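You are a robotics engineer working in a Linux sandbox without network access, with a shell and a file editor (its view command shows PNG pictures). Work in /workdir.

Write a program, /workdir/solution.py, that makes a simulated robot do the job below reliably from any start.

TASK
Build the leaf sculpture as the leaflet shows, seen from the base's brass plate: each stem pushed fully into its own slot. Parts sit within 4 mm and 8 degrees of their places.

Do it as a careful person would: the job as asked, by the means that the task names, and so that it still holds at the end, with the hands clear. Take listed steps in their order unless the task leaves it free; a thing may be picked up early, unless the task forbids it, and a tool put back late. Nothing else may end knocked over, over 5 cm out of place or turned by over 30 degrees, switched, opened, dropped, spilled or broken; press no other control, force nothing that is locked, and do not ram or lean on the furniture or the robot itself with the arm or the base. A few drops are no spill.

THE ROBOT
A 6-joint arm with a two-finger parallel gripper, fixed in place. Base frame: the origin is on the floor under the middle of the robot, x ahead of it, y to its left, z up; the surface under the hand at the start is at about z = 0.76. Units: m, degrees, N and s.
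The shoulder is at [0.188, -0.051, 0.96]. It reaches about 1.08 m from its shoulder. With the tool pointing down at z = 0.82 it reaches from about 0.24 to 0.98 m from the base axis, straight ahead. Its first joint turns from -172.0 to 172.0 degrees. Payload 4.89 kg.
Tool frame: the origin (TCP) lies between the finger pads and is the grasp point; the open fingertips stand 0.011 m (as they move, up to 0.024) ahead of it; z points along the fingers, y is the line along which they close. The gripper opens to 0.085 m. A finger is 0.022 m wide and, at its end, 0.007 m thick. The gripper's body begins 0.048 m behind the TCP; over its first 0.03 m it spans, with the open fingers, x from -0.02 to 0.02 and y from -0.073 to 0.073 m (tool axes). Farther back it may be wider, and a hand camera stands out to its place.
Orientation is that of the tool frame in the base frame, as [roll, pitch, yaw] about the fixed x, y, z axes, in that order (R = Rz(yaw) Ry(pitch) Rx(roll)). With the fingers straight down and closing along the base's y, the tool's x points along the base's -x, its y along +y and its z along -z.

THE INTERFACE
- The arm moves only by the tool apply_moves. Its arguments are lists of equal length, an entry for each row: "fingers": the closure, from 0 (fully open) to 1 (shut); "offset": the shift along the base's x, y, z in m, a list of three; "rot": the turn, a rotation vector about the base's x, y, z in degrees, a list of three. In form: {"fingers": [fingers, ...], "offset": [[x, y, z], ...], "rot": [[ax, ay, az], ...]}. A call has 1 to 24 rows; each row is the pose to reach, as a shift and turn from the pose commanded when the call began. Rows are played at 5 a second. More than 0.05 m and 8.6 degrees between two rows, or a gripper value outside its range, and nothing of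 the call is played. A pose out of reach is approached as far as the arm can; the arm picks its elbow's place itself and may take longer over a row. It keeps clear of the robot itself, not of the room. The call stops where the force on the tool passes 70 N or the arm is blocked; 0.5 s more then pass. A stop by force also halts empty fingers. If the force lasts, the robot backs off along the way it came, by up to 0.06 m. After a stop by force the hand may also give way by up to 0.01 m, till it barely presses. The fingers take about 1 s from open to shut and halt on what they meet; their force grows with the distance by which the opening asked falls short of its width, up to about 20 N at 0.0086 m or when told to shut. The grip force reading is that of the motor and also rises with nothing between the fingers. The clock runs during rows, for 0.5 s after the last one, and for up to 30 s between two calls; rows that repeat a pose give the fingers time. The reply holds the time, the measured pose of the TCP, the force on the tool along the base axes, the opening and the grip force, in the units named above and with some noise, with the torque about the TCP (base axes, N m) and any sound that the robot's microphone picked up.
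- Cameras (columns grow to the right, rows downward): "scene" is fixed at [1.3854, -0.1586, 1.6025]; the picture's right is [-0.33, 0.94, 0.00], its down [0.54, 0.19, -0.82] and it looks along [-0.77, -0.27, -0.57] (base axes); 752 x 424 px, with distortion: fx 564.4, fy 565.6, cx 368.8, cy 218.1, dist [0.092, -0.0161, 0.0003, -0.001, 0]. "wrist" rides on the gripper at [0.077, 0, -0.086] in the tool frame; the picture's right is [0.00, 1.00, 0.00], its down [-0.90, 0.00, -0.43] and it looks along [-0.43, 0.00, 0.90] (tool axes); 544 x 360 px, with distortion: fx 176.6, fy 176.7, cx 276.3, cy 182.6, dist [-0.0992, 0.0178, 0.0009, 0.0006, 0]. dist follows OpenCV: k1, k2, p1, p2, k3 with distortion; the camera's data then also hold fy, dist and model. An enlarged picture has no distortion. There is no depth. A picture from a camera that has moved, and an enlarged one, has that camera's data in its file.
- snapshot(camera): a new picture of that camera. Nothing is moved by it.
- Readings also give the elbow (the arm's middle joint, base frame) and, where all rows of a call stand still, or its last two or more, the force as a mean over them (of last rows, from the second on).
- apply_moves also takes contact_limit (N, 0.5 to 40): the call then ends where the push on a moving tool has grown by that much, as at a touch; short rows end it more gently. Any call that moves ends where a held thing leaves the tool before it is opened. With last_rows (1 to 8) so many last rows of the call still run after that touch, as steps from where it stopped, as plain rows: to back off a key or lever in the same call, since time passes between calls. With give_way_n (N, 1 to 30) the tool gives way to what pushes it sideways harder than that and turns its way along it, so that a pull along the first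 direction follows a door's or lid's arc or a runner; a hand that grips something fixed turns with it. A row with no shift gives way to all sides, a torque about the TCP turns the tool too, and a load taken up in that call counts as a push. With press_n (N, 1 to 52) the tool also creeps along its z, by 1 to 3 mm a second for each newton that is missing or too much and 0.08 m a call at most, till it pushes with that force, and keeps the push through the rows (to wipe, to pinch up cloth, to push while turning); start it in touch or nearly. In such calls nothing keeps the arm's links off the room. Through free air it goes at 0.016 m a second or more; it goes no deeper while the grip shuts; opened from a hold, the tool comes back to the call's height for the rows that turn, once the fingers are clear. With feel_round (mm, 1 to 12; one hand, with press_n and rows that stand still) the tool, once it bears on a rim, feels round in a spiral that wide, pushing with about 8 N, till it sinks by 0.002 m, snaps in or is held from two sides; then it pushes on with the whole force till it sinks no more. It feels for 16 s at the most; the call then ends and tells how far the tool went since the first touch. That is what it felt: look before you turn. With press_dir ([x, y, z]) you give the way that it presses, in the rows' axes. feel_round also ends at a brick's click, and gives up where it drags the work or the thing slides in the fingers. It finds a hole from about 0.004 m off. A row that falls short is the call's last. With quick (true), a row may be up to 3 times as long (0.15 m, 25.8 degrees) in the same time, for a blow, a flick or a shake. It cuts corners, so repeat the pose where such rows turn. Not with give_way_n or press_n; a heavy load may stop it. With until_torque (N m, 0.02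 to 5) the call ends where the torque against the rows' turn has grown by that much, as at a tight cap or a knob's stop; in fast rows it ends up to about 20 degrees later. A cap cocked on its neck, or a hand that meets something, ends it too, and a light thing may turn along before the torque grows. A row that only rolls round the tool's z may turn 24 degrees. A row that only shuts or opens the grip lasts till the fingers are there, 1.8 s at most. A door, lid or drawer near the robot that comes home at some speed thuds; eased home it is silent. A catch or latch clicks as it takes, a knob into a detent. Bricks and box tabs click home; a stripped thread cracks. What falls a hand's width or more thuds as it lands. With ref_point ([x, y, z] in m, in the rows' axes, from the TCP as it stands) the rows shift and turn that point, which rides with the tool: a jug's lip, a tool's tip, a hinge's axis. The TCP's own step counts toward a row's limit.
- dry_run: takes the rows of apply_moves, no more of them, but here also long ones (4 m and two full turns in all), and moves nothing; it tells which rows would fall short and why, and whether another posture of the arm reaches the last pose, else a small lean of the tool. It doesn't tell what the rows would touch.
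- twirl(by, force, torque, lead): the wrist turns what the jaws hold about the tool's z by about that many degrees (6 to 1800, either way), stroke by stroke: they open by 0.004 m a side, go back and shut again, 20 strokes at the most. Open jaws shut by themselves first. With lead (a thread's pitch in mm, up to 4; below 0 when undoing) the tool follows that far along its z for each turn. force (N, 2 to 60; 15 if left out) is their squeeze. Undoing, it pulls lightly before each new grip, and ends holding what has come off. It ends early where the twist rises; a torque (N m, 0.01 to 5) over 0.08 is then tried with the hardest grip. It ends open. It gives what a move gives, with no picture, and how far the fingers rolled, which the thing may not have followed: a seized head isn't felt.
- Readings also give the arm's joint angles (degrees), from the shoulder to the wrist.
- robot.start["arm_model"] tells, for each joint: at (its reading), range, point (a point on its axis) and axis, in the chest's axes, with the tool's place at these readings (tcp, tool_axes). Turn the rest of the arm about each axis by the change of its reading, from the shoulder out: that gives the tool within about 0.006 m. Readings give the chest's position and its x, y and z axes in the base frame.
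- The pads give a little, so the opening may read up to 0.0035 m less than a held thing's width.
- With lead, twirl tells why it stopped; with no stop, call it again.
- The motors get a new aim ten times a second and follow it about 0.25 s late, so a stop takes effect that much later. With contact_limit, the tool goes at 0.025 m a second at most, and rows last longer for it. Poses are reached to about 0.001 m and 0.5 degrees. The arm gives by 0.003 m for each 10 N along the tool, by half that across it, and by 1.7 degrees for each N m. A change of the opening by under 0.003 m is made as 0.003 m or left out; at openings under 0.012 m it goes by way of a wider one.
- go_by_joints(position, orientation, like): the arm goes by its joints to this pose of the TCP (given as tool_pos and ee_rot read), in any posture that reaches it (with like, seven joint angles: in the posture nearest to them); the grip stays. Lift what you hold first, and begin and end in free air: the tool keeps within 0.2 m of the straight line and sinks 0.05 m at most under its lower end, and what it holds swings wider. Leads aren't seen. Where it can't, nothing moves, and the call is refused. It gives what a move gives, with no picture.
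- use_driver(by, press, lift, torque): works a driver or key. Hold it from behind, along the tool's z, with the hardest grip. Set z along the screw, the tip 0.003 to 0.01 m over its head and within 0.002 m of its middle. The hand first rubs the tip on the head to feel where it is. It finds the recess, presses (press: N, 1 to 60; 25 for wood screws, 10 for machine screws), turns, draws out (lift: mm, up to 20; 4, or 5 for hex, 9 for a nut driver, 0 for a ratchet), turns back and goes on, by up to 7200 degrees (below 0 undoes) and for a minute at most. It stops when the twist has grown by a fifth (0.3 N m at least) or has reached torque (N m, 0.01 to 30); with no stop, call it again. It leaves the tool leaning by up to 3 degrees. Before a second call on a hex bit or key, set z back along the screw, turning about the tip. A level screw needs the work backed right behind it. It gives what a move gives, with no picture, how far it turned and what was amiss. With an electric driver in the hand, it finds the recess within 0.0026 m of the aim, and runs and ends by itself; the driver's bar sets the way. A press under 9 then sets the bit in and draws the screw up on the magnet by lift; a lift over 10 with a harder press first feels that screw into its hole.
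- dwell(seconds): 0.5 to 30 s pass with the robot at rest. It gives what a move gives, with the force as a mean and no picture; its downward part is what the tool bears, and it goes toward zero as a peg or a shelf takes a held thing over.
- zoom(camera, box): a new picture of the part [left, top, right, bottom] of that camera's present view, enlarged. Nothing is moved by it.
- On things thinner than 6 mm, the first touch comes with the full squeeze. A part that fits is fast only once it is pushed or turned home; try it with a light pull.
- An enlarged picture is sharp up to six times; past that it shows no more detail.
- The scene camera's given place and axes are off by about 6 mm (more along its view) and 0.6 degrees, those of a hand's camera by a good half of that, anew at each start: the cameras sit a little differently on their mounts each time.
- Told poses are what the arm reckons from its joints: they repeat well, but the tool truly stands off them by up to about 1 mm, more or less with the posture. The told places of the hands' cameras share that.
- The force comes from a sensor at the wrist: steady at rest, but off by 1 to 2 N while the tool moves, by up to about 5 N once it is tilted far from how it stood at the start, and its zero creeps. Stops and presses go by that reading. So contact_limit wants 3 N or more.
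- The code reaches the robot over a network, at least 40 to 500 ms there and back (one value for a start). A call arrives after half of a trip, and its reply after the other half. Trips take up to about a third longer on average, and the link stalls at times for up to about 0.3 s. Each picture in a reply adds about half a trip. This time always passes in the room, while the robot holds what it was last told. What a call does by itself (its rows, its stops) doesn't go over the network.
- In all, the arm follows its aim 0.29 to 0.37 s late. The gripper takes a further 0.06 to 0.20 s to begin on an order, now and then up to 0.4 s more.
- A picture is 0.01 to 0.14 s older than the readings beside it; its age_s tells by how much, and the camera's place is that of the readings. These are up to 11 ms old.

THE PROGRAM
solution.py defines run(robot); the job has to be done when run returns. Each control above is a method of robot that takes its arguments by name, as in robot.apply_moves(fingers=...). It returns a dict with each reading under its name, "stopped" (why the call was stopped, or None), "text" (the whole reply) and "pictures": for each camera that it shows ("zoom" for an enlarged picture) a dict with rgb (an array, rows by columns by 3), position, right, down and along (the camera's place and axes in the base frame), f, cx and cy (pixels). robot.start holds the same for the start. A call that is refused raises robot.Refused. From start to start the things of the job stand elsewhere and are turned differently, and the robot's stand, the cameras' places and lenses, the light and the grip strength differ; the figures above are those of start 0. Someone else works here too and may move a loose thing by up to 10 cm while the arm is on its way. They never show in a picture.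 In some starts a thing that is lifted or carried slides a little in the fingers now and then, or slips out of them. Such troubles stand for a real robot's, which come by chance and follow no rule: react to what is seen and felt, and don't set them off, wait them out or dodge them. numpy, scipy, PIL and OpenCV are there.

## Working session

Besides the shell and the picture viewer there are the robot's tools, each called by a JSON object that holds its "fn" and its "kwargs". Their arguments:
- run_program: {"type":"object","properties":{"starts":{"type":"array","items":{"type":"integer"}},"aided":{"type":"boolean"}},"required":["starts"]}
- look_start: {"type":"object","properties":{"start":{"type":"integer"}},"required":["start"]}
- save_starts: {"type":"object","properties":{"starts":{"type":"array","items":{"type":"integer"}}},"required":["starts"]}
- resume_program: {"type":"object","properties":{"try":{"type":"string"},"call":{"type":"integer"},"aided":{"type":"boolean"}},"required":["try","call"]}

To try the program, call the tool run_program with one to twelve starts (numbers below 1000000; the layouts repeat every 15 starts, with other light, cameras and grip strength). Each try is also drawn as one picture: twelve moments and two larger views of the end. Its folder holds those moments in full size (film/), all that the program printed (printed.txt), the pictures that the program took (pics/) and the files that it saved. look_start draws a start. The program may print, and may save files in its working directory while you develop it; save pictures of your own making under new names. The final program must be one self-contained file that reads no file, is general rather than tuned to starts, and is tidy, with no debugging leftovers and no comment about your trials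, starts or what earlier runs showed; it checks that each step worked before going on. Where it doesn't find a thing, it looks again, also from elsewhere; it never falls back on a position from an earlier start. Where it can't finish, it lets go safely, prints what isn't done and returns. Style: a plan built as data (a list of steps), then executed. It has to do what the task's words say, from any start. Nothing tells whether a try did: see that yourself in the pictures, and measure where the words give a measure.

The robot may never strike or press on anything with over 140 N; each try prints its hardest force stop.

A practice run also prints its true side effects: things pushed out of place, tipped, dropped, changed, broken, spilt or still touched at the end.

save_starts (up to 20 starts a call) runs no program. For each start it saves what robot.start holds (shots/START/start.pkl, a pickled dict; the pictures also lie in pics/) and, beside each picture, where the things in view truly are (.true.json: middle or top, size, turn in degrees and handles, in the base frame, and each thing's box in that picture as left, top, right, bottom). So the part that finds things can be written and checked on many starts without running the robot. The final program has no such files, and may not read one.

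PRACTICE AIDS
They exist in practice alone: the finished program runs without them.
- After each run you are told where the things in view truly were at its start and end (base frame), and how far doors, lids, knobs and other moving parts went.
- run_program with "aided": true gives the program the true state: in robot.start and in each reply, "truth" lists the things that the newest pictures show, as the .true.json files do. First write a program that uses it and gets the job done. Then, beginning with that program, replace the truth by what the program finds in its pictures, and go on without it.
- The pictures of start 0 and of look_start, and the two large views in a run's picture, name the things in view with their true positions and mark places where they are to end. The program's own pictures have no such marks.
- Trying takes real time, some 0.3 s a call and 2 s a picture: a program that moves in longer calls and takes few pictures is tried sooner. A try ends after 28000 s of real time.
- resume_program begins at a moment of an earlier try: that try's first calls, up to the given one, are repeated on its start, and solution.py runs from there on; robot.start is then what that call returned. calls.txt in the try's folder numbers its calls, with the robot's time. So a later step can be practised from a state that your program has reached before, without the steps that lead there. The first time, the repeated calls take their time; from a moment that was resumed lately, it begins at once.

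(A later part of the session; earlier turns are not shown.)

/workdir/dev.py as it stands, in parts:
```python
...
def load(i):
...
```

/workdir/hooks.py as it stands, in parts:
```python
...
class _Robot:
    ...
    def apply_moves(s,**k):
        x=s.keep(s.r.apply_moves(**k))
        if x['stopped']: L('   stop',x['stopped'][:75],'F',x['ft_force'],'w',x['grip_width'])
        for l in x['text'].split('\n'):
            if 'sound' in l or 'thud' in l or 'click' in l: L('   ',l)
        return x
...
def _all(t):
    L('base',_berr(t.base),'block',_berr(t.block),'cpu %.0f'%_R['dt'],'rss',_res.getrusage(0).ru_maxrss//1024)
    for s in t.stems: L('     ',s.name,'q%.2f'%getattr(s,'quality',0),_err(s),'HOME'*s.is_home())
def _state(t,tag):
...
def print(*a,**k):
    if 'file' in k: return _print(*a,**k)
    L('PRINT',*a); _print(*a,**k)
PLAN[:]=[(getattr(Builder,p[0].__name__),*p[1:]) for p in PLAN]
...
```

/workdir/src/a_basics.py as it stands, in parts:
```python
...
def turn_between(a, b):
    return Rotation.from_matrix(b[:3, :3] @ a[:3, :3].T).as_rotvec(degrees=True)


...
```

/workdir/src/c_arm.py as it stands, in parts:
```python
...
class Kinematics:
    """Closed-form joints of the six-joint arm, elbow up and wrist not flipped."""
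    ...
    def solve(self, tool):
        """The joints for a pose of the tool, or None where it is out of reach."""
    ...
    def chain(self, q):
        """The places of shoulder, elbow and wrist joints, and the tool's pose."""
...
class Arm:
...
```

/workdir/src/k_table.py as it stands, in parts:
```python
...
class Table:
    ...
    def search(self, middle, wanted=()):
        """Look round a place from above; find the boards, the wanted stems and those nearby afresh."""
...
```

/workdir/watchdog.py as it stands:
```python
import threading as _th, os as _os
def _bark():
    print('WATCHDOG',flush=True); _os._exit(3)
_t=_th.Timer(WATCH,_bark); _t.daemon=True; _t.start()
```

```bash
cd /workdir; sed -i "s/L('PRINT',\*a); _print(\*a,\*\*k)/L('PRINT',*a)\n    if a[0].startswith(('Stopped','Not in','The sc')): _print(*a,**k)/; s/'HOME'\*s.is_home()/'HOME'*int(s.is_home())/" hooks.py; head -62 runs/017_start61/log.txt | cut -c1-200
```

```text
   0    0.0 SURVEY
   5    1.2    match 8.6
   5    1.2    match 6.4
  94   64.7    match 8.9
  94   64.7    match 6.9
  94   64.7 base err[-0.5, 0.7] yaw -27.4/-27.0 block err[-0.6, 0.4] yaw -179.9/-180.0 cpu 32 rss 581
  94   64.7       short gold q0.72 err[-1.0, -0.1, 0.1] tilt 91/91 
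  94   64.7       short green q0.82 err[-0.6, 0.5, -0.6] tilt 93/93 
  94   64.7       short black q0.56 err[0.0, 0.4, -0.6] tilt 87/86 
  94   64.7       medium gold q0.81 err[-0.2, 0.6, -0.5] tilt 96/96 
  94   64.7       medium green q0.86 err[-0.5, 0.2, -0.6] tilt 92/92 
  94   64.7       medium black q0.60 err[0.0, 0.3, -1.3] tilt 92/92 
  94   64.7       tall gold q0.73 err[-1.1, 0.0, -0.4] tilt 92/92 
  94   64.7       tall green q0.85 err[-0.2, -0.1, -0.5] tilt 91/91 
  94   64.7       tall black q0.70 err[-0.2, -0.1, -0.1] tilt 90/90 
  94   64.7 MOVE short gold ('shank', 1, 2, 45, -1) G m 0.004 -> SLOT [0.059, -0.428, 0.776] cpu 0.6
  99  105.8    fit short gold rest True q0.65 n1 views [0.27, 0.7] foot [0.3, -0.1, -0.6] rot [-0.2, -0.3, 0.1] err[-1.0, 0.5, 0.1] tilt 91/91
 101  111.5    stop stopped in row 13: the force on the tool changed by as much as was asked; t F [2.6, -0.4, 1.6] w 0.0175
 101  111.5    feel True short of far [0.3, 0.2, 0.9] low z 22.9 F [2.6, -0.4, 1.6]
 103  114.3    grip 0.0 -> 0.006 35.2
 106  116.2    fit short gold held True q0.44 n35 views [0.3, 0.43] foot [0.2, -0.2, -0.3] rot [-0.1, -0.1, 1.7] err[-0.1, 0.9, 0.6] tilt 92/91
 110  125.3    reg 0.93 moved [0.2, 0.0] views [[-0.3, 0.3, 0.1], [0.2, -0.3, -0.0]] err[-0.2, 0.7] yaw -27.3/-27.0
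 110  125.3    fit short gold held True q0.40 n35 views [0.33, 0.27] foot [-0.9, 0.4, 1.4] rot [0.2, 0.5, -2.5] err[-0.6, 0.0, 0.8] tilt 2/2
 113  128.7    reg 0.92 moved [0.1, 0.0] views [[-0.3, 0.2, 0.2], [0.3, -0.2, -0.2]] err[-0.2, 0.7] yaw -27.3/-27.0
 113  128.7    fit short gold held True q0.43 n35 views [0.36, 0.33] foot [0.2, 0.7, 0.4] rot [0.4, -0.3, 0.7] err[-0.2, 0.3, 0.1] tilt 1/1
 115  133.7    feel False short of far [0.0, -0.0, -0.1] low z 45.9 F [2.2, -0.4, 0.0]
 116  136.3    stop stopped in row 10: the force on the tool changed by as much as was asked; t F [1.5, -0.4, 1.5] w 0.006
 116  136.3    feel True short of far [-0.1, -0.1, 6.6] low z 33.6 F [1.5, -0.4, 1.5]
 118  136.3    reg 0.89 moved [0.0, -0.2] views [[-0.3, 0.4, 0.1], [0.3, -0.3, -0.1]] err[-0.2, 0.5] yaw -27.3/-27.0
 118  136.3    fit short gold held True q0.41 n35 views [0.29, 0.38] foot [0.2, -1.1, -0.2] rot [-0.9, -0.1, 1.1] err[-0.0, -0.0, 0.0] tilt 1/0
 119  139.1    grip 0.018 -> 0.0179 0.0
 122  140.9    fit short gold rest True q0.61 n1 views [0.28, 0.69] foot [0.5, 1.3, 0.9] rot [0.9, -0.8, 2.5] err[0.3, 0.8, 0.4] tilt 1/0
 122  140.9 MOVE short green ('shank', 1, 2, -35, 1) G m 0.004 -> lay [0.355, -0.467, 0.768] cpu 4.3
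 126  147.1    fit short green rest True q0.70 n1 views [0.17, 0.7] foot [0.4, 0.3, 0.3] rot [0.5, -0.4, 1.9] err[-0.8, 0.2, -0.4] tilt 92/93
 130  166.2    feel False short of far [-0.3, -0.4, 0.7] low z -0.8 F [0.8, -0.5, 0.6]
 131  168.0    grip 0.0 -> 0.006 35.4
 134  169.8    fit short green held False q0.33 n35 views [0.23, 0.2] foot [0.0, 0.0, 0.0] rot [0.0, 0.0, 0.0] err[0.2, -0.5, -0.5] tilt 92/93
 136  180.1    stop stopped in row 11: the force on the tool changed by as much as was asked; t F [0.7, -0.3, 0.4] w 0.006
 136  180.1    feel True short of far [-0.8, -0.1, 1.2] low z -0.2 F [0.7, -0.3, 0.4]
 138  183.0    grip 0.018 -> 0.0179 0.1
 141  184.8    fit short green rest True q0.77 n1 views [0.57, 0.74] foot [-0.0, -0.8, -1.0] rot [-0.3, 0.1, 0.2] err[-0.7, 0.9, 0.3] tilt 94/93
 141  184.8 MOVE short green ('shank', 1, 2, 45, 1)  m 0.004 -> SLOT [0.319, -0.536, 0.776] cpu 0.3
 144  189.7    fit short green rest True q0.74 n1 views [0.69, 0.59] foot [-0.1, -0.0, 0.6] rot [0.3, -0.1, -0.2] err[-0.1, 1.0, 0.6] tilt 93/93
 146  195.0    feel False short of far [0.1, 0.5, 0.0] low z 1.4 F [3.0, 0.0, 0.3]
 147  196.7    grip 0.0 -> 0.006 35.2
 150  198.5    fit short green held True q0.47 n35 views [0.32, 0.44] foot [-1.4, -0.3, -0.1] rot [-0.5, 0.8, 1.1] err[0.3, 1.1, 0.4] tilt 94/93
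 154  205.4    reg 0.96 moved [-0.1, -0.1] views [[-0.3, 0.3, -0.3], [0.4, -0.2, -0.1]] err[-0.3, 0.4] yaw -27.2/-27.0
 154  205.4    fit short green held False q0.32 n35 views [0.3, 0.12] foot [0.0, 0.0, 0.0] rot [0.0, 0.0, 0.0] err[0.6, 0.8, -0.4] tilt 0/1
 154  205.4 PRINT short green stem: the stem can't be made out in the fingers
 158  208.8    reg 0.95 moved [-0.2, -0.1] views [[-0.2, 0.2, -0.2], [0.3, -0.2, -0.1]] err[-0.4, 0.4] yaw -27.2/-27.0
 158  208.8    fit short green held False q0.33 n35 views [0.31, 0.12] foot [0.0, 0.0, 0.0] rot [0.0, 0.0, 0.0] err[0.6, 0.7, -0.4] tilt 0/1
 158  208.8 PRINT short green stem: the stem can't be made out in the fingers
 160  219.5    stop stopped in row 10: the force on the tool changed by as much as was asked; t F [-0.2, -0.4, -0.2] w 0.006
 160  219.5    feel True short of far [-0.2, -0.3, 2.9] low z 1.6 F [-0.2, -0.4, -0.2]
 162  222.3    grip 0.018 -> 0.0179 0.2
 165  224.4    fit short green rest True q0.81 n1 views [0.6, 0.76] foot [0.2, 0.0, -0.0] rot [0.2, -0.1, -0.7] err[-0.6, -0.1, -0.1] tilt 93/93
 165  224.4 MOVE short green ('shank', 1, 2, 45, 1)  m 0.004 -> SLOT [0.319, -0.536, 0.776] cpu 0.3
 168  227.0    fit short green rest True q0.82 n1 views [0.66, 0.75] foot [-0.1, 0.1, 0.1] rot [0.0, 0.0, -0.0] err[-0.7, -0.2, -0.2] tilt 93/93
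 170  232.4    feel False short of far [0.2, 0.2, 0.7] low z 1.1 F [-0.2, -0.8, -0.2]
 171  234.0    grip 0.0 -> 0.006 35.4
 174  235.9    fit short green held True q0.47 n35 views [0.32, 0.46] foot [-0.3, -0.3, -0.1] rot [2.0, 2.1, 1.7] err[0.1, 1.8, 1.7] tilt 91/93
 178  242.6    reg 0.95 moved [0.1, 0.1] views [[-0.3, 0.1, -0.1], [0.3, -0.1, -0.2]] err[-0.3, 0.5] yaw -27.2/-27.0
```

```bash
cd /workdir && cat > mj.py <<'E'
import sys,cv2,numpy as np,glob
# mj.py rundir width cols call...
d=glob.glob(f'/workdir/runs/*{sys.argv[1]}')[-1]; w=int(sys.argv[2]); cols=int(sys.argv[3]); ims=[]
for c in sys.argv[4:]:
    for f in sorted(glob.glob(f'{d}/d{int(c):04d}_*.jpg')):
        i=cv2.imread(f); s=min(w/i.shape[1],w*.5/i.shape[0]); i=cv2.resize(i,None,fx=s,fy=s,interpolation=cv2.INTER_AREA); cv2.putText(i,c,(3,16),0,.6,(0,255,255),2); ims.append(i)
H=max(i.shape[0] for i in ims);W=max(i.shape[1] for i in ims)
M=np.zeros((-(-len(ims)//cols)*H,cols*W,3),np.uint8)
for k,i in enumerate(ims): M[k//cols*H:k//cols*H+i.shape[0],k%cols*W:k%cols*W+i.shape[1]]=i
cv2.imwrite('/workdir/v/a.png',M)
E
python3 mj.py 017_start61 1000 2 99 106 113 126 134 154
```

```text
(no output)
```

View /workdir/v/a.png

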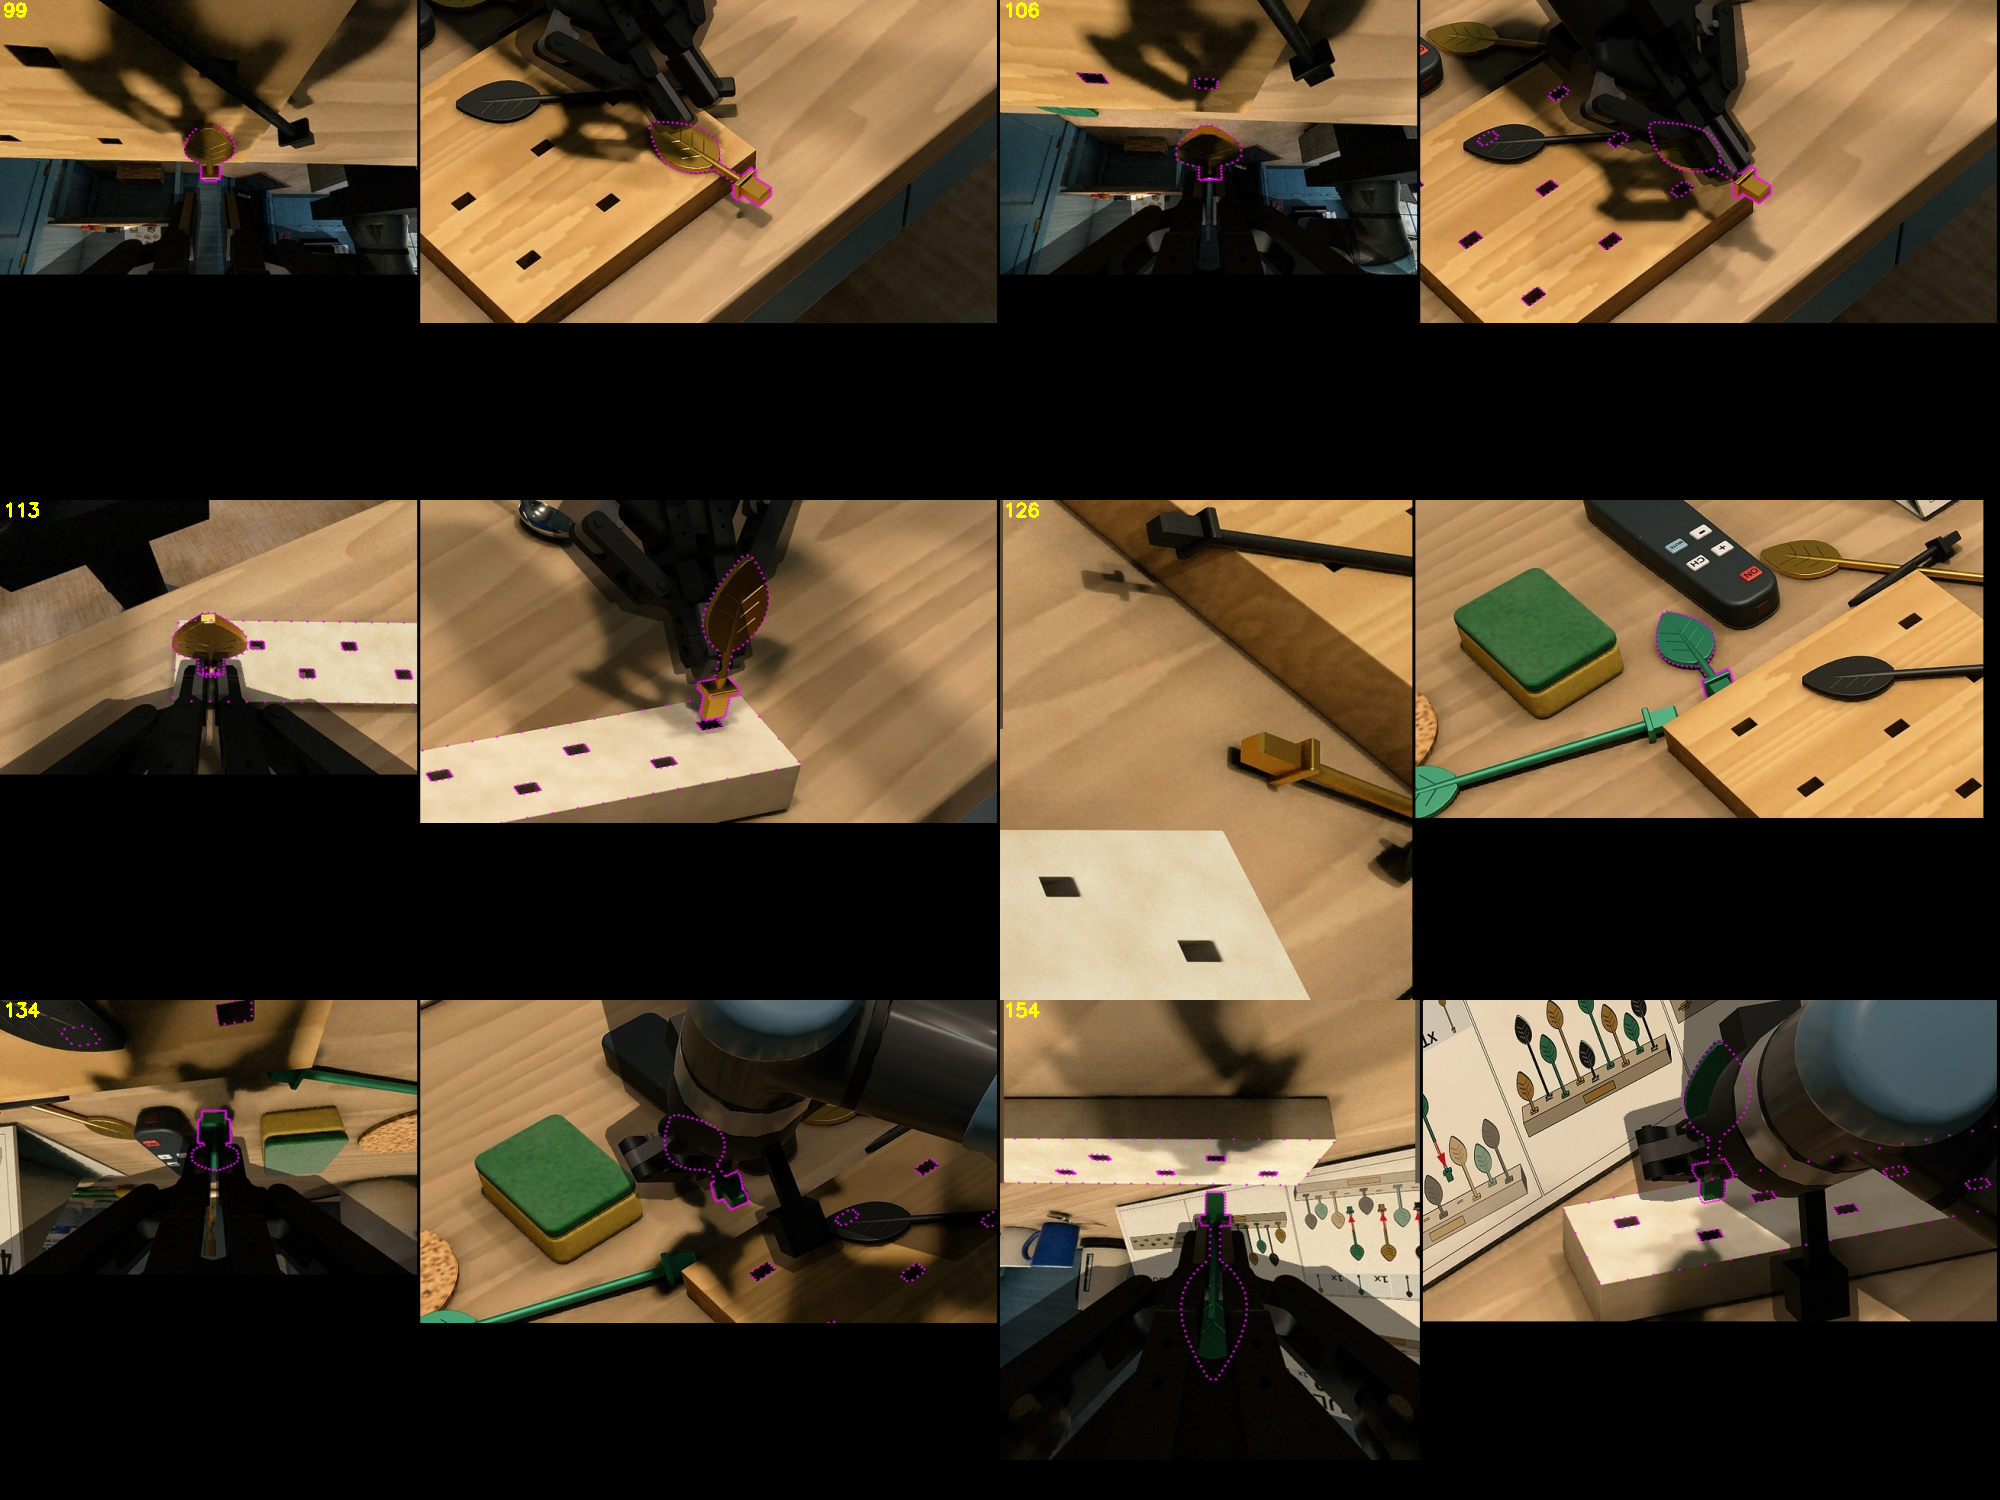

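```bash
cd /workdir && sed -n 120,131p runs/017_start61/calls.txt | cut -c1-300; python3 - <<'E'
import json,glob
fs=sorted(glob.glob('/workdir/runs/017_start61/pics/*_zoom.json'))
for f in fs[84:96]:
    j=json.load(open(f)); print(f[-14:],j['position'],j['along'],j['f'])
E
grep -c . runs/017_start69/log.txt; sed -n '/MOVE short black/,$p' runs/017_start69/log.txt | head -42 | cut -c1-190
```

```text
120 140.9 s apply_moves
121 141.1 s zoom
122 141.3 s zoom
123 147.1 s apply_moves
124 147.3 s zoom
125 147.5 s zoom
126 147.8 s zoom
127 153.6 s apply_moves
128 159.3 s apply_moves
129 162.5 s apply_moves
130 166.2 s apply_moves
131 168.0 s apply_moves
/137_zoom.json [0.0329, -0.4808, 0.9662] [0.1497, 0.2916, -0.9448] 252.6
/138_zoom.json [1.0129, 0.0631, 1.5267] [-0.515, -0.5206, -0.6809] 2546.6
/141_zoom.json [0.0332, -0.4806, 1.0068] [0.1494, 0.2913, -0.9449] 849.8
/142_zoom.json [0.0331, -0.4806, 1.0067] [0.1495, 0.2916, -0.9448] 843.4
/143_zoom.json [1.0129, 0.0631, 1.5267] [-0.515, -0.5206, -0.6809] 2177.3
/152_zoom.json [0.6987, -0.5017, 0.8566] [-0.1404, -0.8372, -0.5286] 267.0
/153_zoom.json [1.0129, 0.0631, 1.5267] [-0.515, -0.5206, -0.6809] 2122.2
/160_zoom.json [0.2476, -0.4673, 0.8575] [0.8419, -0.0013, -0.5397] 349.2
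/161_zoom.json [1.0129, 0.0631, 1.5267] [-0.515, -0.5206, -0.6809] 2199.4
/164_zoom.json [0.4457, -0.468, 0.9309] [-0.3886, 0.0032, -0.9215] 303.0
/165_zoom.json [1.0129, 0.0631, 1.5267] [-0.515, -0.5206, -0.6809] 2199.4
/170_zoom.json [0.4119, -0.4649, 0.9408] [-0.3891, -0.0075, -0.9211] 233.7
283
 136  174.2 MOVE short black ('leaf', 3, 3, 45, 1)  m 0.004 -> SLOT [0.168, -0.512, 0.776] cpu 0.2
 140  183.3    fit short black rest True q0.72 n1 views [0.7, 0.63] foot [-0.1, -0.1, 0.1] rot [0.2, -0.1, 1.4] err[-0.3, 0.4, -0.2] tilt 80/79
 142  189.2    feel False short of far [0.2, 0.8, -0.3] low z 10.2 F [-1.7, 0.2, 1.2]
 143  190.8    grip 0.0 -> 0.004 23.5
 146  192.7    fit short black held True q0.80 n1 views [0.62, 0.72] foot [-0.0, -0.2, 0.0] rot [0.2, 0.2, 1.5] err[-0.4, 0.3, -0.1] tilt 79/79
 152  200.7    reg 0.95 moved [0.4, 0.2] views [[-0.3, 0.2, 0.1], [0.1, -0.3, -0.1]] err[-0.2, 1.0] yaw -162.6/-163.0
 152  200.7    fit short black held True q0.65 n1 views [0.41, 0.7] foot [-1.0, 0.2, -0.0] rot [-0.0, 0.1, -0.8] err[0.4, 1.0, 0.4] tilt 0/0
 157  203.7    reg 0.95 moved [0.1, 0.1] views [[-0.2, 0.2, -0.0], [0.2, -0.2, -0.2]] err[-0.1, 1.1] yaw -162.6/-163.0
 157  203.7    fit short black held True q0.66 n1 views [0.42, 0.7] foot [0.1, 0.1, 0.1] rot [0.2, -0.3, 0.2] err[0.5, 1.0, 0.5] tilt 0/0
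 159  207.6    feel False short of far [0.2, -0.2, 117.1] low z 200.0 F [-1.0, -0.2, -1.0]
 161  210.4    feel False short of far [0.2, -0.2, 136.1] low z 200.0 F [-0.7, -0.6, -1.1]
 165  210.4    reg 0.95 moved [-0.0, 0.0] views [[-0.2, 0.2, -0.1], [0.2, -0.2, -0.1]] err[-0.1, 1.1] yaw -162.6/-163.0
 165  210.4    fit short black held True q0.66 n1 views [0.42, 0.68] foot [0.1, -0.1, 0.0] rot [-0.0, -0.3, -0.4] err[0.6, 1.2, 0.5] tilt 0/0
 171  214.6    reg 0.95 moved [0.1, -0.1] views [[-0.2, 0.3, 0.1], [0.2, -0.3, -0.1]] err[-0.0, 1.0] yaw -162.6/-163.0
 171  214.6    fit short black held True q0.65 n1 views [0.41, 0.69] foot [-0.4, -0.2, 0.1] rot [-0.1, -0.1, 0.4] err[1.1, 1.2, 0.3] tilt 1/0
 173  218.7    feel False short of far [1.1, -0.0, 116.9] low z 199.6 F [-0.5, -0.5, -1.5]
 175  221.3    feel False short of far [1.1, -0.0, 135.9] low z 199.6 F [-0.3, -0.7, -1.5]
 179  221.3    reg 0.95 moved [0.1, 0.1] views [[-0.1, 0.2, -0.1], [0.1, -0.2, -0.1]] err[0.1, 1.2] yaw -162.6/-163.0
 179  221.3    fit short black held True q0.62 n1 views [0.42, 0.66] foot [0.4, -0.1, 0.1] rot [0.0, -0.3, -0.0] err[1.1, 1.3, 1.3] tilt 1/0
 185  225.5    reg 0.95 moved [-0.1, 0.0] views [[-0.2, 0.1, -0.0], [0.2, -0.1, -0.2]] err[0.0, 1.2] yaw -162.6/-163.0
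 185  225.5    fit short black held True q0.65 n1 views [0.44, 0.67] foot [-0.2, 0.1, -0.2] rot [0.1, -0.3, -0.1] err[1.7, 1.6, 0.7] tilt 1/0
 187  229.5    feel False short of far [1.2, 1.9, 118.6] low z 201.2 F [-0.6, -0.1, -1.1]
 189  232.3    feel False short of far [1.2, 1.9, 137.6] low z 201.2 F [-0.7, -0.2, -1.1]
 193  232.3    reg 0.95 moved [0.0, -0.1] views [[-0.1, 0.2, -0.0], [0.1, -0.2, -0.1]] err[0.1, 1.2] yaw -162.6/-163.0
 193  232.3    fit short black held True q0.71 n1 views [0.48, 0.71] foot [-0.1, -0.1, -0.0] rot [-0.2, -0.1, 0.8] err[1.9, 1.7, 0.7] tilt 1/0
 199  236.5    reg 0.95 moved [-0.1, 0.1] views [[-0.1, 0.1, 0.1], [0.1, -0.1, -0.1]] err[-0.0, 1.2] yaw -162.6/-163.0
 199  236.5    fit short black held True q0.67 n1 views [0.45, 0.69] foot [0.8, 0.3, -0.3] rot [0.2, -0.7, -0.8] err[2.1, 1.6, 0.6] tilt 2/0
 201  240.5    feel False short of far [1.8, -1.1, 119.5] low z 202.2 F [-0.8, -0.4, -1.4]
 203  243.4    feel False short of far [1.8, -1.1, 138.5] low z 202.2 F [-0.7, -0.2, -1.5]
 207  243.4    reg 0.95 moved [-0.0, 0.0] views [[-0.1, 0.1, 0.1], [0.1, -0.1, -0.1]] err[-0.1, 1.2] yaw -162.6/-163.0
 207  243.4    fit short black held True q0.67 n1 views [0.46, 0.68] foot [-0.4, -0.1, 0.2] rot [0.0, -0.1, -0.2] err[2.3, 1.7, 0.5] tilt 2/0
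 213  247.6    reg 0.95 moved [0.1, -0.2] views [[-0.1, 0.4, -0.1], [0.1, -0.3, -0.0]] err[0.0, 1.0] yaw -162.6/-163.0
 213  247.6    fit short black held True q0.66 n1 views [0.44, 0.68] foot [0.0, 0.2, 0.1] rot [-0.0, -0.4, 0.6] err[2.9, 1.6, 0.4] tilt 2/0
 216  252.7    feel False short of far [4.0, 1.1, 121.2] low z 203.5 F [-1.1, -0.5, -1.6]
 218  255.5    feel False short of far [4.0, 1.1, 140.2] low z 203.5 F [-0.7, -0.6, -1.4]
 222  255.5    reg 0.95 moved [0.1, 0.1] views [[-0.1, 0.2, -0.0], [0.1, -0.2, -0.1]] err[0.1, 1.1] yaw -162.6/-163.0
 222  255.5    fit short black held True q0.64 n1 views [0.43, 0.67] foot [0.1, -0.3, 0.2] rot [-0.3, -0.4, -0.3] err[3.1, 1.7, 0.1] tilt 3/0
 228  259.7    reg 0.95 moved [-0.1, 0.0] views [[-0.1, 0.2, -0.2], [0.2, -0.2, -0.1]] err[0.0, 1.1] yaw -162.6/-163.0
 228  259.7    fit short black held True q0.68 n1 views [0.46, 0.68] foot [0.1, 0.1, -0.2] rot [0.3, -0.2, -0.1] err[2.3, 1.8, 0.8] tilt 3/0
 231  264.8    feel False short of far [1.8, 0.6, 124.4] low z 206.5 F [-0.8, -0.7, -1.6]
 233  267.5    feel False short of far [1.6, 0.5, 142.3] low z 205.4 F [-0.9, -0.6, -1.3]
 237  267.5    reg 0.95 moved [-0.0, 0.0] views [[-0.2, 0.2, -0.0], [0.2, -0.2, -0.1]] err[-0.0, 1.1] yaw -162.6/-163.0
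```

```bash
cd /workdir && cat > solution.py <<'E'
def run(robot):
    print(robot.start['text'][:900])
    rows=dict(fingers=[1]*3,offset=[[0,0,-.04*k] for k in (1,2,3)],rot=[[0,0,0]]*3)
    r=robot.dry_run(**rows); print('DRY',{k:v for k,v in r.items() if k!='pictures'})
    r=robot.apply_moves(**rows); print('MOVE',r['stopped'],r['text'][:1200])
    print({k:v for k,v in robot.start.items() if k not in('text','pictures','truth')})
E
```

```text
(no output)
```

{"fn": "resume_program", "kwargs": {"try": "017_start69", "call": 152, "aided": true}}

```text
start 69: the program ran to its end; ended at 204 s after 2 calls; force stops 0; side effects: leaf short black is still touched; picture: runs/018_start69/film.png
truly, at the start (base frame, m): sculpture base middle [0.172, -0.524, 0.776], turned -163.0 degrees; short gold leaf stem middle [0.664, -0.692, 0.771], turned -163.0 degrees; short green leaf stem middle [0.764, -0.461, 0.765], turned 24.0 degrees; short black leaf stem middle [0.808, -0.512, 0.775], turned 108.0 degrees; medium gold leaf stem middle [0.554, -0.41, 0.765], turned 92.0 degrees; medium green leaf stem middle [0.562, -0.57, 0.787], turned 54.0 degrees; medium black leaf stem middle [0.7, -0.532, 0.84], turned 180.0 degrees; tall gold leaf stem middle [0.746, -0.653, 0.765], turned 105.0 degrees; tall green leaf stem middle [0.853, -0.59, 0.765], turned -103.0 degrees; tall black leaf stem middle [0.527, -0.634, 0.765], turned -169.0 degrees; leaf packing block middle [0.635, -0.532, 0.772], turned -180.0 degrees
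truly, at the end (base frame, m): sculpture base middle [0.172, -0.524, 0.776], turned -163.0 degrees; short gold leaf stem middle [0.321, -0.464, 0.826], turned -163.0 degrees; short green leaf stem middle [0.764, -0.461, 0.765], turned 24.0 degrees; short black leaf stem middle [0.168, -0.513, 0.955], turned 16.0 degrees; medium gold leaf stem middle [0.554, -0.41, 0.765], turned 92.0 degrees; medium green leaf stem middle [0.562, -0.57, 0.787], turned 54.0 degrees; medium black leaf stem middle [0.7, -0.532, 0.84], turned 180.0 degrees; tall gold leaf stem middle [0.746, -0.653, 0.765], turned 105.0 degrees; tall green leaf stem middle [0.853, -0.59, 0.765], turned -103.0 degrees; tall black leaf stem middle [0.527, -0.634, 0.765], turned -169.0 degrees; sculpture leaflet middle [0.25, -0.765, 0.893], turned 177.0 degrees; teaspoon middle [-0.09, -0.74, 0.767], turned 80.0 degrees; right table drawer middle [-0.05, -0.56, 0.65], slid to 0.0 (shut 0.0, open 0.33)
truly, parts that move: remote power key slides from 0 (shut) to 2 (open) mm: -0 at the start, -0 to -0 on the way, -0 at the end; remote louder key slides from 0 (shut) to 2 (open) mm: -0 at the start, -0 to -0 on the way, -0 at the end; remote channel key slides from 0 (shut) to 2 (open) mm: -0 at the start, -0 to -0 on the way, -0 at the end; remote quieter key slides from 0 (shut) to 2 (open) mm: -0 at the start, -0 to -0 on the way, -0 at the end; remote mute key slides from 0 (shut) to 2 (open) mm: -0 at the start, -0 to -0 on the way, -0 at the end; spray trigger turns from 0 (shut) to 20 (open) degrees: -0 at the start, -0 to -0 on the way, -0 at the end; right table drawer slides from 0 (shut) to 330 (open) mm: 0 at the start, 0 to 0 on the way, 0 at the end; left table drawer slides from 0 (shut) to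 330 (open) mm: 0 at the start, 0 to 0 on the way, 0 at the end
0.036, 0.013, 0.189], 'yaw': -103.0, 'tilt': 92, 'foot_top_z': [0.755, 0.774]}, {'name': 'tall black leaf stem', 'centre': [0.527, -0.634, 0.765], 'size': [0.036, 0.013, 0.189], 'yaw': -169.0, 'tilt': 92, 'foot_top_z': [0.755, 0.774]}, {'name': 'sculpture leaflet', 'centre': [0.25, -0.765, 0.893], 'size': [0.42, 0.193, 0.265], 'yaw': 177.0, 'tilt': 0, 'foot_top_z': [0.76, 1.025]}, {'name': 'teaspoon', 'centre': [-0.09, -0.74, 0.767], 'size': [0.14, 0.029, 0.014], 'yaw': 80.0, 'tilt': 0, 'foot_top_z': [0.76, 0.774], 'handles': [[-0.093, -0.759, 0.767]]}, {'name': 'right table drawer', 'centre': [-0.05, -0.56, 0.65], 'handles': [[-0.05, -0.36, 0.667]], 'moves': 'slides', 'axis': [0.0, 1.0, 0.0], 'now': 0.0, 'shut_open': [0.0, 0.33]}]}
MOVE None clock: 203.6
tool_pos: [0.1519, -0.5175, 0.9852]
ee_rot: [179.4, 44.8, -164.3]
ft_force: [-0.6, -0.4, -1.1]
wrist_torque: [0.02, -0.08, 0.04]
grip_width: 0.004
grip_force: 23.4
joint angles: [-110.8, 15.3, 0.0, 99.1, 83.3, 55.9, -136.5]
elbow: [0.027, -0.107, 1.37]
out of reach, approached as far as the arm can: row 1 (row 1: the arm would meet the robot's body; short by 0.04 m and 0.0 degrees)
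joints allow a turn about the tool's z of: [310.0, -30.0]
chest position: [0.0002, -0.0, 0.96]
chest axes: [[1.0, 0.0, 0.0], [0.0, 1.0, 0.0], [0.0, 0.0, 1.0]]
{'stopped': None, 'clock': 202.1, 'tool_pos': [0.1519, -0.5175, 0.9852], 'ee_rot': [179.4, 44.8, -164.3], 'ft_force': [-0.9, -0.4, -1.0], 'wrist_torque': [0.01, -0.09, 0.04], 'grip_width': 0.004, 'grip_force': 23.2, 'joint angles': [-110.8, 15.3, 0.0, 99.1, 83.3, 55.9, -136.5], 'elbow': [0.027, -0.107, 1.37], 'chest position': [0.0002, -0.0, 0.96], 'chest axes': [[1.0, 0.0, 0.0], [0.0, 1.0, 0.0], [0.0, 0.0, 1.0]], '5.97 times; it has an f, cx and cy of its own': '', 'arm_model': {'at': [-43.16, 10.09, 0.0, 93.43, 103.51, 90.0, -43.14], 'range': [[-170.0, 170.0], [-95.0, 112.0], [0.0, 0.0], [2.0, 164.0], [-66.0, 273.0], [-170.0, 170.0], [-175.0, 175.0]], 'point': [[0.06, 0.0, 0.0], [0.1544, 0.1007, 0.0], [0.1544, 0.1007, 0.0], [0.1191, -0.0458, 0.4184], [0.3971, -0.3065, 0.3268], [0.484, -0.2139, 0.3268], [0.5569, -0.2823, 0.2268]], 'axis': [[0.0, 0.0, 1.0], [0.684, 0.7295, 0.0], [0.0, 0.0, 0.0], [0.684, 0.7295, 0.0], [-0.684, -0.7295, 0.0], [-0.7295, 0.684, 0.0001], [-0.0001, 0.0001, -1.0]], 'slides': [False, False, False, False, False, False, False], 'tcp': [0.5569, -0.2822, 0.0847], 'tool_axes': [[-1.0, 0.0002, 0.0001], [0.0002, 1.0, 0.0001], [-0.0001, 0.0001, -1.0]]}}
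```

```bash
cd /workdir && grep DRY runs/018_start69/printed.txt | cut -c1-900; ls runs/018_start69/film; python3 -c "
import cv2,glob
f=sorted(glob.glob('/workdir/runs/018_start69/film/*'))[-2:]
ims=[cv2.imread(x) for x in f]; print([i.shape for i in ims])
cv2.imwrite('/workdir/v/a.png',cv2.hconcat([cv2.resize(i,(800,int(800*ims[0].shape[0]/ims[0].shape[1]))) for i in ims]))"
```

```text
DRY {'stopped': None, 'text': "would fall short: row 1, 2, 3 (row 1: the arm would meet the robot's body; short by 0.04 m and 0.0 degrees; no clear posture reaches the last pose from here; it does with the tool turned by [-10.0, 8.0, -7.0] degrees about the base axes)", 'would fall short': "row 1, 2, 3 (row 1: the arm would meet the robot's body; short by 0.04 m and 0.0 degrees; no clear posture reaches the last pose from here; it does with the tool turned by [-10.0, 8.0, -7.0] degrees about the base axes)", 'truth': [{'name': 'sculpture base', 'centre': [0.172, -0.524, 0.776], 'size': [0.38, 0.07, 0.032], 'yaw': -163.0, 'tilt': 0, 'foot_top_z': [0.76, 0.792]}, {'name': 'short gold leaf stem', 'centre': [0.321, -0.464, 0.826], 'size': [0.036, 0.013, 0.099], 'yaw': -163.0, 'tilt': 0, 'foot_top_z': [0.776, 0.875]}, {'name': 'short green leaf stem', 'centre': [0.764, -0.461, 0.765], 'size':
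00_0s.png
01_12s.png
02_24s.png
03_34s.png
04_51s.png
05_68s.png
06_108s.png
07_126s.png
08_144s.png
09_165s.png
10_184s.png
11_204s.png
[(400, 640, 3), (400, 640, 3)]
```

View /workdir/v/a.png

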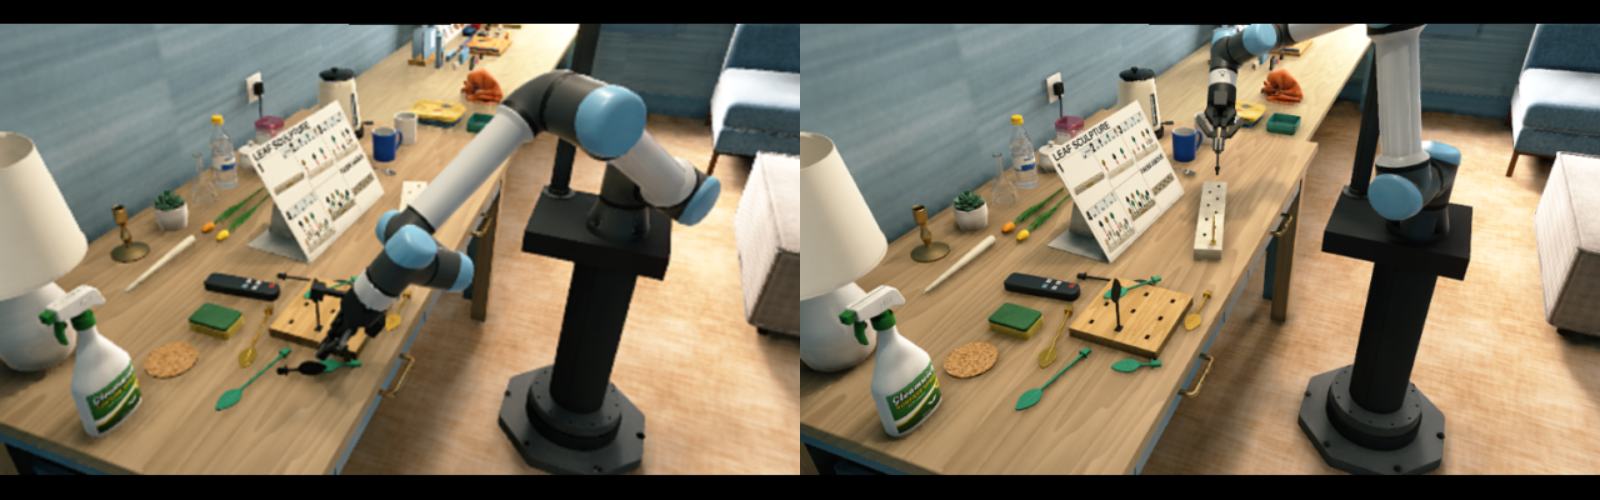

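```bash
cd /workdir && python3 - <<'E'
exec(open('dev.py').read())
for i in range(15):
    s=pickle.load(open(f'shots/{i}/start.pkl','rb')); K=Kinematics(s); t=json.load(open(f'shots/{i}/pics/000_scene.true.json'))['things'][0] if (json:=__import__('json')) else 0
    print(i,K.origin.round(3),K.limits[0],s['joint angles'],t['centre'][:2],t['yaw'])
E
cat > probe.py <<'E'
import re
def run(robot):
    arm=Arm(robot); K=arm.kinematics; o=arm.pose; q0=K.solve(o)
    def first_fail(qs):
        rows=[K.chain(np.array(q,float))[1] for q in qs]
        r=robot.dry_run(fingers=[.5]*len(rows),offset=[(x[:3,3]-o[:3,3]).tolist() for x in rows],rot=[turn_between(o,x).tolist() for x in rows])
        m=re.search(r'\(row (\d+): ([^;)]*)',r['text'])
        return (int(m[1])-1,m[2]) if m else (None,r['text'][:60])
    out=[]
    for q2,q3 in itertools.product((-10,5,20,35,50),(60,85,110,135)):
        q4=q2+q3
        if K.chain(np.array([0,q2,q3,q4,90,0.]))[1][2,3]<.7: continue
        sw=[-85]+list(np.arange(-94,-160,-3))
        qs=[[a,q2,q3,q4,90,q0[5]] for a in sw]
        try: k,why=first_fail(qs)
        except robot.Refused as e: k,why=None,str(e)
        out.append(f'{q2},{q3}:{None if k is None else int(sw[k])}'+('' if 'body' in why else ' '+why))
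    print(' | '.join(out))
E
(echo WATCH=300; cat watchdog.py src/[a-c]*.py probe.py) > solution.py
```

```text
0 [0.06 0.   0.96] [-170.  170.] [-111.6, 9.9, 0.0, 96.4, 106.2, 90.0, -111.6] [0.026, -0.546] 14.0
1 [0.06 0.   0.96] [-170.  170.] [-87.7, 5.3, 0.0, 89.1, 94.4, 90.0, -87.8] [0.207, -0.492] -27.0
2 [0.06 0.   0.96] [-170.  170.] [-42.5, -0.5, 0.0, 90.6, 90.1, 90.0, -42.5] [0.125, -0.552] -165.0
3 [0.06 0.   0.96] [-170.  170.] [49.7, -3.2, 0.0, 107.6, 104.5, 90.0, 49.6] [0.397, 0.174] -59.0
4 [0.06 0.   0.96] [-170.  170.] [-104.8, -8.9, 0.0, 107.5, 98.6, 90.0, -104.9] [0.269, -0.406] 174.0
5 [0.06 0.   0.96] [-170.  170.] [-73.0, -11.8, 0.0, 100.6, 88.9, 90.0, -73.0] [0.165, -0.538] -19.0
6 [0.06 0.   0.96] [-170.  170.] [-34.1, -0.8, 0.0, 94.5, 93.7, 90.0, -34.0] [0.291, -0.55] -11.0
7 [ 0.06 -0.    0.96] [-170.  170.] [-32.1, -16.2, 0.0, 117.8, 101.6, 90.0, -32.2] [0.188, -0.515] -20.0
8 [0.06 0.   0.96] [-170.  170.] [-39.2, 4.1, 0.0, 91.9, 96.1, 90.0, -39.1] [0.274, -0.397] -180.0
9 [0.06 0.   0.96] [-170.  170.] [-96.4, 9.1, 0.0, 85.2, 94.3, 90.0, -96.5] [0.172, -0.524] -163.0
10 [0.06 0.   0.96] [-170.  170.] [-105.5, 1.9, 0.0, 103.2, 105.1, 89.9, -105.4] [0.196, -0.437] -27.0
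11 [0.06 0.   0.96] [-170.  170.] [-79.6, -8.6, 0.0, 102.4, 93.9, 90.1, -79.7] [0.226, -0.547] 177.0
12 [0.06 0.   0.96] [-170.  170.] [-74.8, 5.3, 0.0, 99.0, 104.3, 90.0, -74.9] [0.27, -0.572] -154.0
13 [0.06 0.   0.96] [-170.  170.] [-29.3, 1.8, 0.0, 88.6, 90.6, 90.1, -29.1] [0.183, -0.474] 147.0
14 [ 0.06 -0.    0.96] [-170.  170.] [-48.7, 11.0, 0.0, 79.4, 90.5, 90.0, -48.8] [0.201, -0.451] -158.0
```

{"fn": "run_program", "kwargs": {"starts": [69,61], "aided": true}}

```text
start 69: the program ran to its end; ended at 4 s after 17 calls; force stops 0; side effects: none; picture: runs/019_start69/film.png
truly, at the start (base frame, m): sculpture base middle [0.172, -0.524, 0.776], turned -163.0 degrees; short gold leaf stem middle [0.664, -0.692, 0.771], turned -163.0 degrees; short green leaf stem middle [0.764, -0.461, 0.765], turned 24.0 degrees; short black leaf stem middle [0.808, -0.512, 0.775], turned 108.0 degrees; medium gold leaf stem middle [0.554, -0.41, 0.765], turned 92.0 degrees; medium green leaf stem middle [0.562, -0.57, 0.787], turned 54.0 degrees; medium black leaf stem middle [0.7, -0.532, 0.84], turned 180.0 degrees; tall gold leaf stem middle [0.746, -0.653, 0.765], turned 105.0 degrees; tall green leaf stem middle [0.853, -0.59, 0.765], turned -103.0 degrees; tall black leaf stem middle [0.527, -0.634, 0.765], turned -169.0 degrees; leaf packing block middle [0.635, -0.532, 0.772], turned -180.0 degrees
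truly, at the end (base frame, m): sculpture base middle [0.172, -0.524, 0.776], turned -163.0 degrees; short gold leaf stem middle [0.664, -0.692, 0.771], turned -163.0 degrees; short green leaf stem middle [0.764, -0.461, 0.765], turned 24.0 degrees; short black leaf stem middle [0.808, -0.512, 0.775], turned 108.0 degrees; medium gold leaf stem middle [0.554, -0.41, 0.765], turned 92.0 degrees; medium green leaf stem middle [0.562, -0.57, 0.787], turned 54.0 degrees; medium black leaf stem middle [0.7, -0.532, 0.84], turned 180.0 degrees; tall gold leaf stem middle [0.746, -0.653, 0.765], turned 105.0 degrees; tall green leaf stem middle [0.853, -0.59, 0.765], turned -103.0 degrees; tall black leaf stem middle [0.527, -0.634, 0.765], turned -169.0 degrees; leaf packing block middle [0.635, -0.532, 0.772], turned -180.0 degrees
-10,60:-94 | -10,85:-100 | -10,110:-112 | -10,135:-109 | 5,60:-100 | 5,85:-115 | 5,110:-115 | 5,135:-112 | 20,60:-109 | 20,85:-109 | 20,110:-109 | 20,135:-112 | 35,60:-115 | 35,85:-115 | 35,110:-115 | 50,60:-130 | 50,85:-151

start 61: the program ran to its end; ended at 3 s after 17 calls; force stops 0; side effects: none; picture: runs/019_start61/film.png
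truly, at the start (base frame, m): sculpture base middle [0.207, -0.492, 0.776], turned -27.0 degrees; short gold leaf stem middle [0.567, -0.396, 0.787], turned -175.0 degrees; short green leaf stem middle [0.678, -0.634, 0.765], turned -10.0 degrees; short black leaf stem middle [0.534, -0.597, 0.773], turned -81.0 degrees; medium gold leaf stem middle [0.828, -0.496, 0.77], turned -139.0 degrees; medium green leaf stem middle [0.737, -0.372, 0.765], turned -127.0 degrees; medium black leaf stem middle [0.835, -0.485, 0.765], turned 88.0 degrees; tall gold leaf stem middle [0.534, -0.61, 0.765], turned 35.0 degrees; tall green leaf stem middle [0.805, -0.63, 0.767], turned 68.0 degrees; tall black leaf stem middle [0.58, -0.49, 0.787], turned -129.0 degrees; sculpture leaflet middle [0.278, -0.739, 0.893], turned -178.0 degrees
truly, at the end (base frame, m): sculpture base middle [0.207, -0.492, 0.776], turned -27.0 degrees; short gold leaf stem middle [0.567, -0.396, 0.787], turned -175.0 degrees; short green leaf stem middle [0.678, -0.634, 0.765], turned -10.0 degrees; short black leaf stem middle [0.534, -0.597, 0.773], turned -81.0 degrees; medium gold leaf stem middle [0.828, -0.496, 0.77], turned -139.0 degrees; medium green leaf stem middle [0.737, -0.372, 0.765], turned -127.0 degrees; medium black leaf stem middle [0.835, -0.485, 0.765], turned 88.0 degrees; tall gold leaf stem middle [0.534, -0.61, 0.765], turned 35.0 degrees; tall green leaf stem middle [0.805, -0.63, 0.767], turned 68.0 degrees; tall black leaf stem middle [0.58, -0.49, 0.787], turned -129.0 degrees; sculpture leaflet middle [0.278, -0.739, 0.893], turned -178.0 degrees
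-10,60:-85 | -10,85:-100 | -10,110:-112 | -10,135:-109 | 5,60:-103 | 5,85:-115 | 5,110:-115 | 5,135:-112 | 20,60:-109 | 20,85:-109 | 20,110:-109 | 20,135:-112 | 35,60:-115 | 35,85:-115 | 35,110:-115 | 50,60:-133 | 50,85:-151
```

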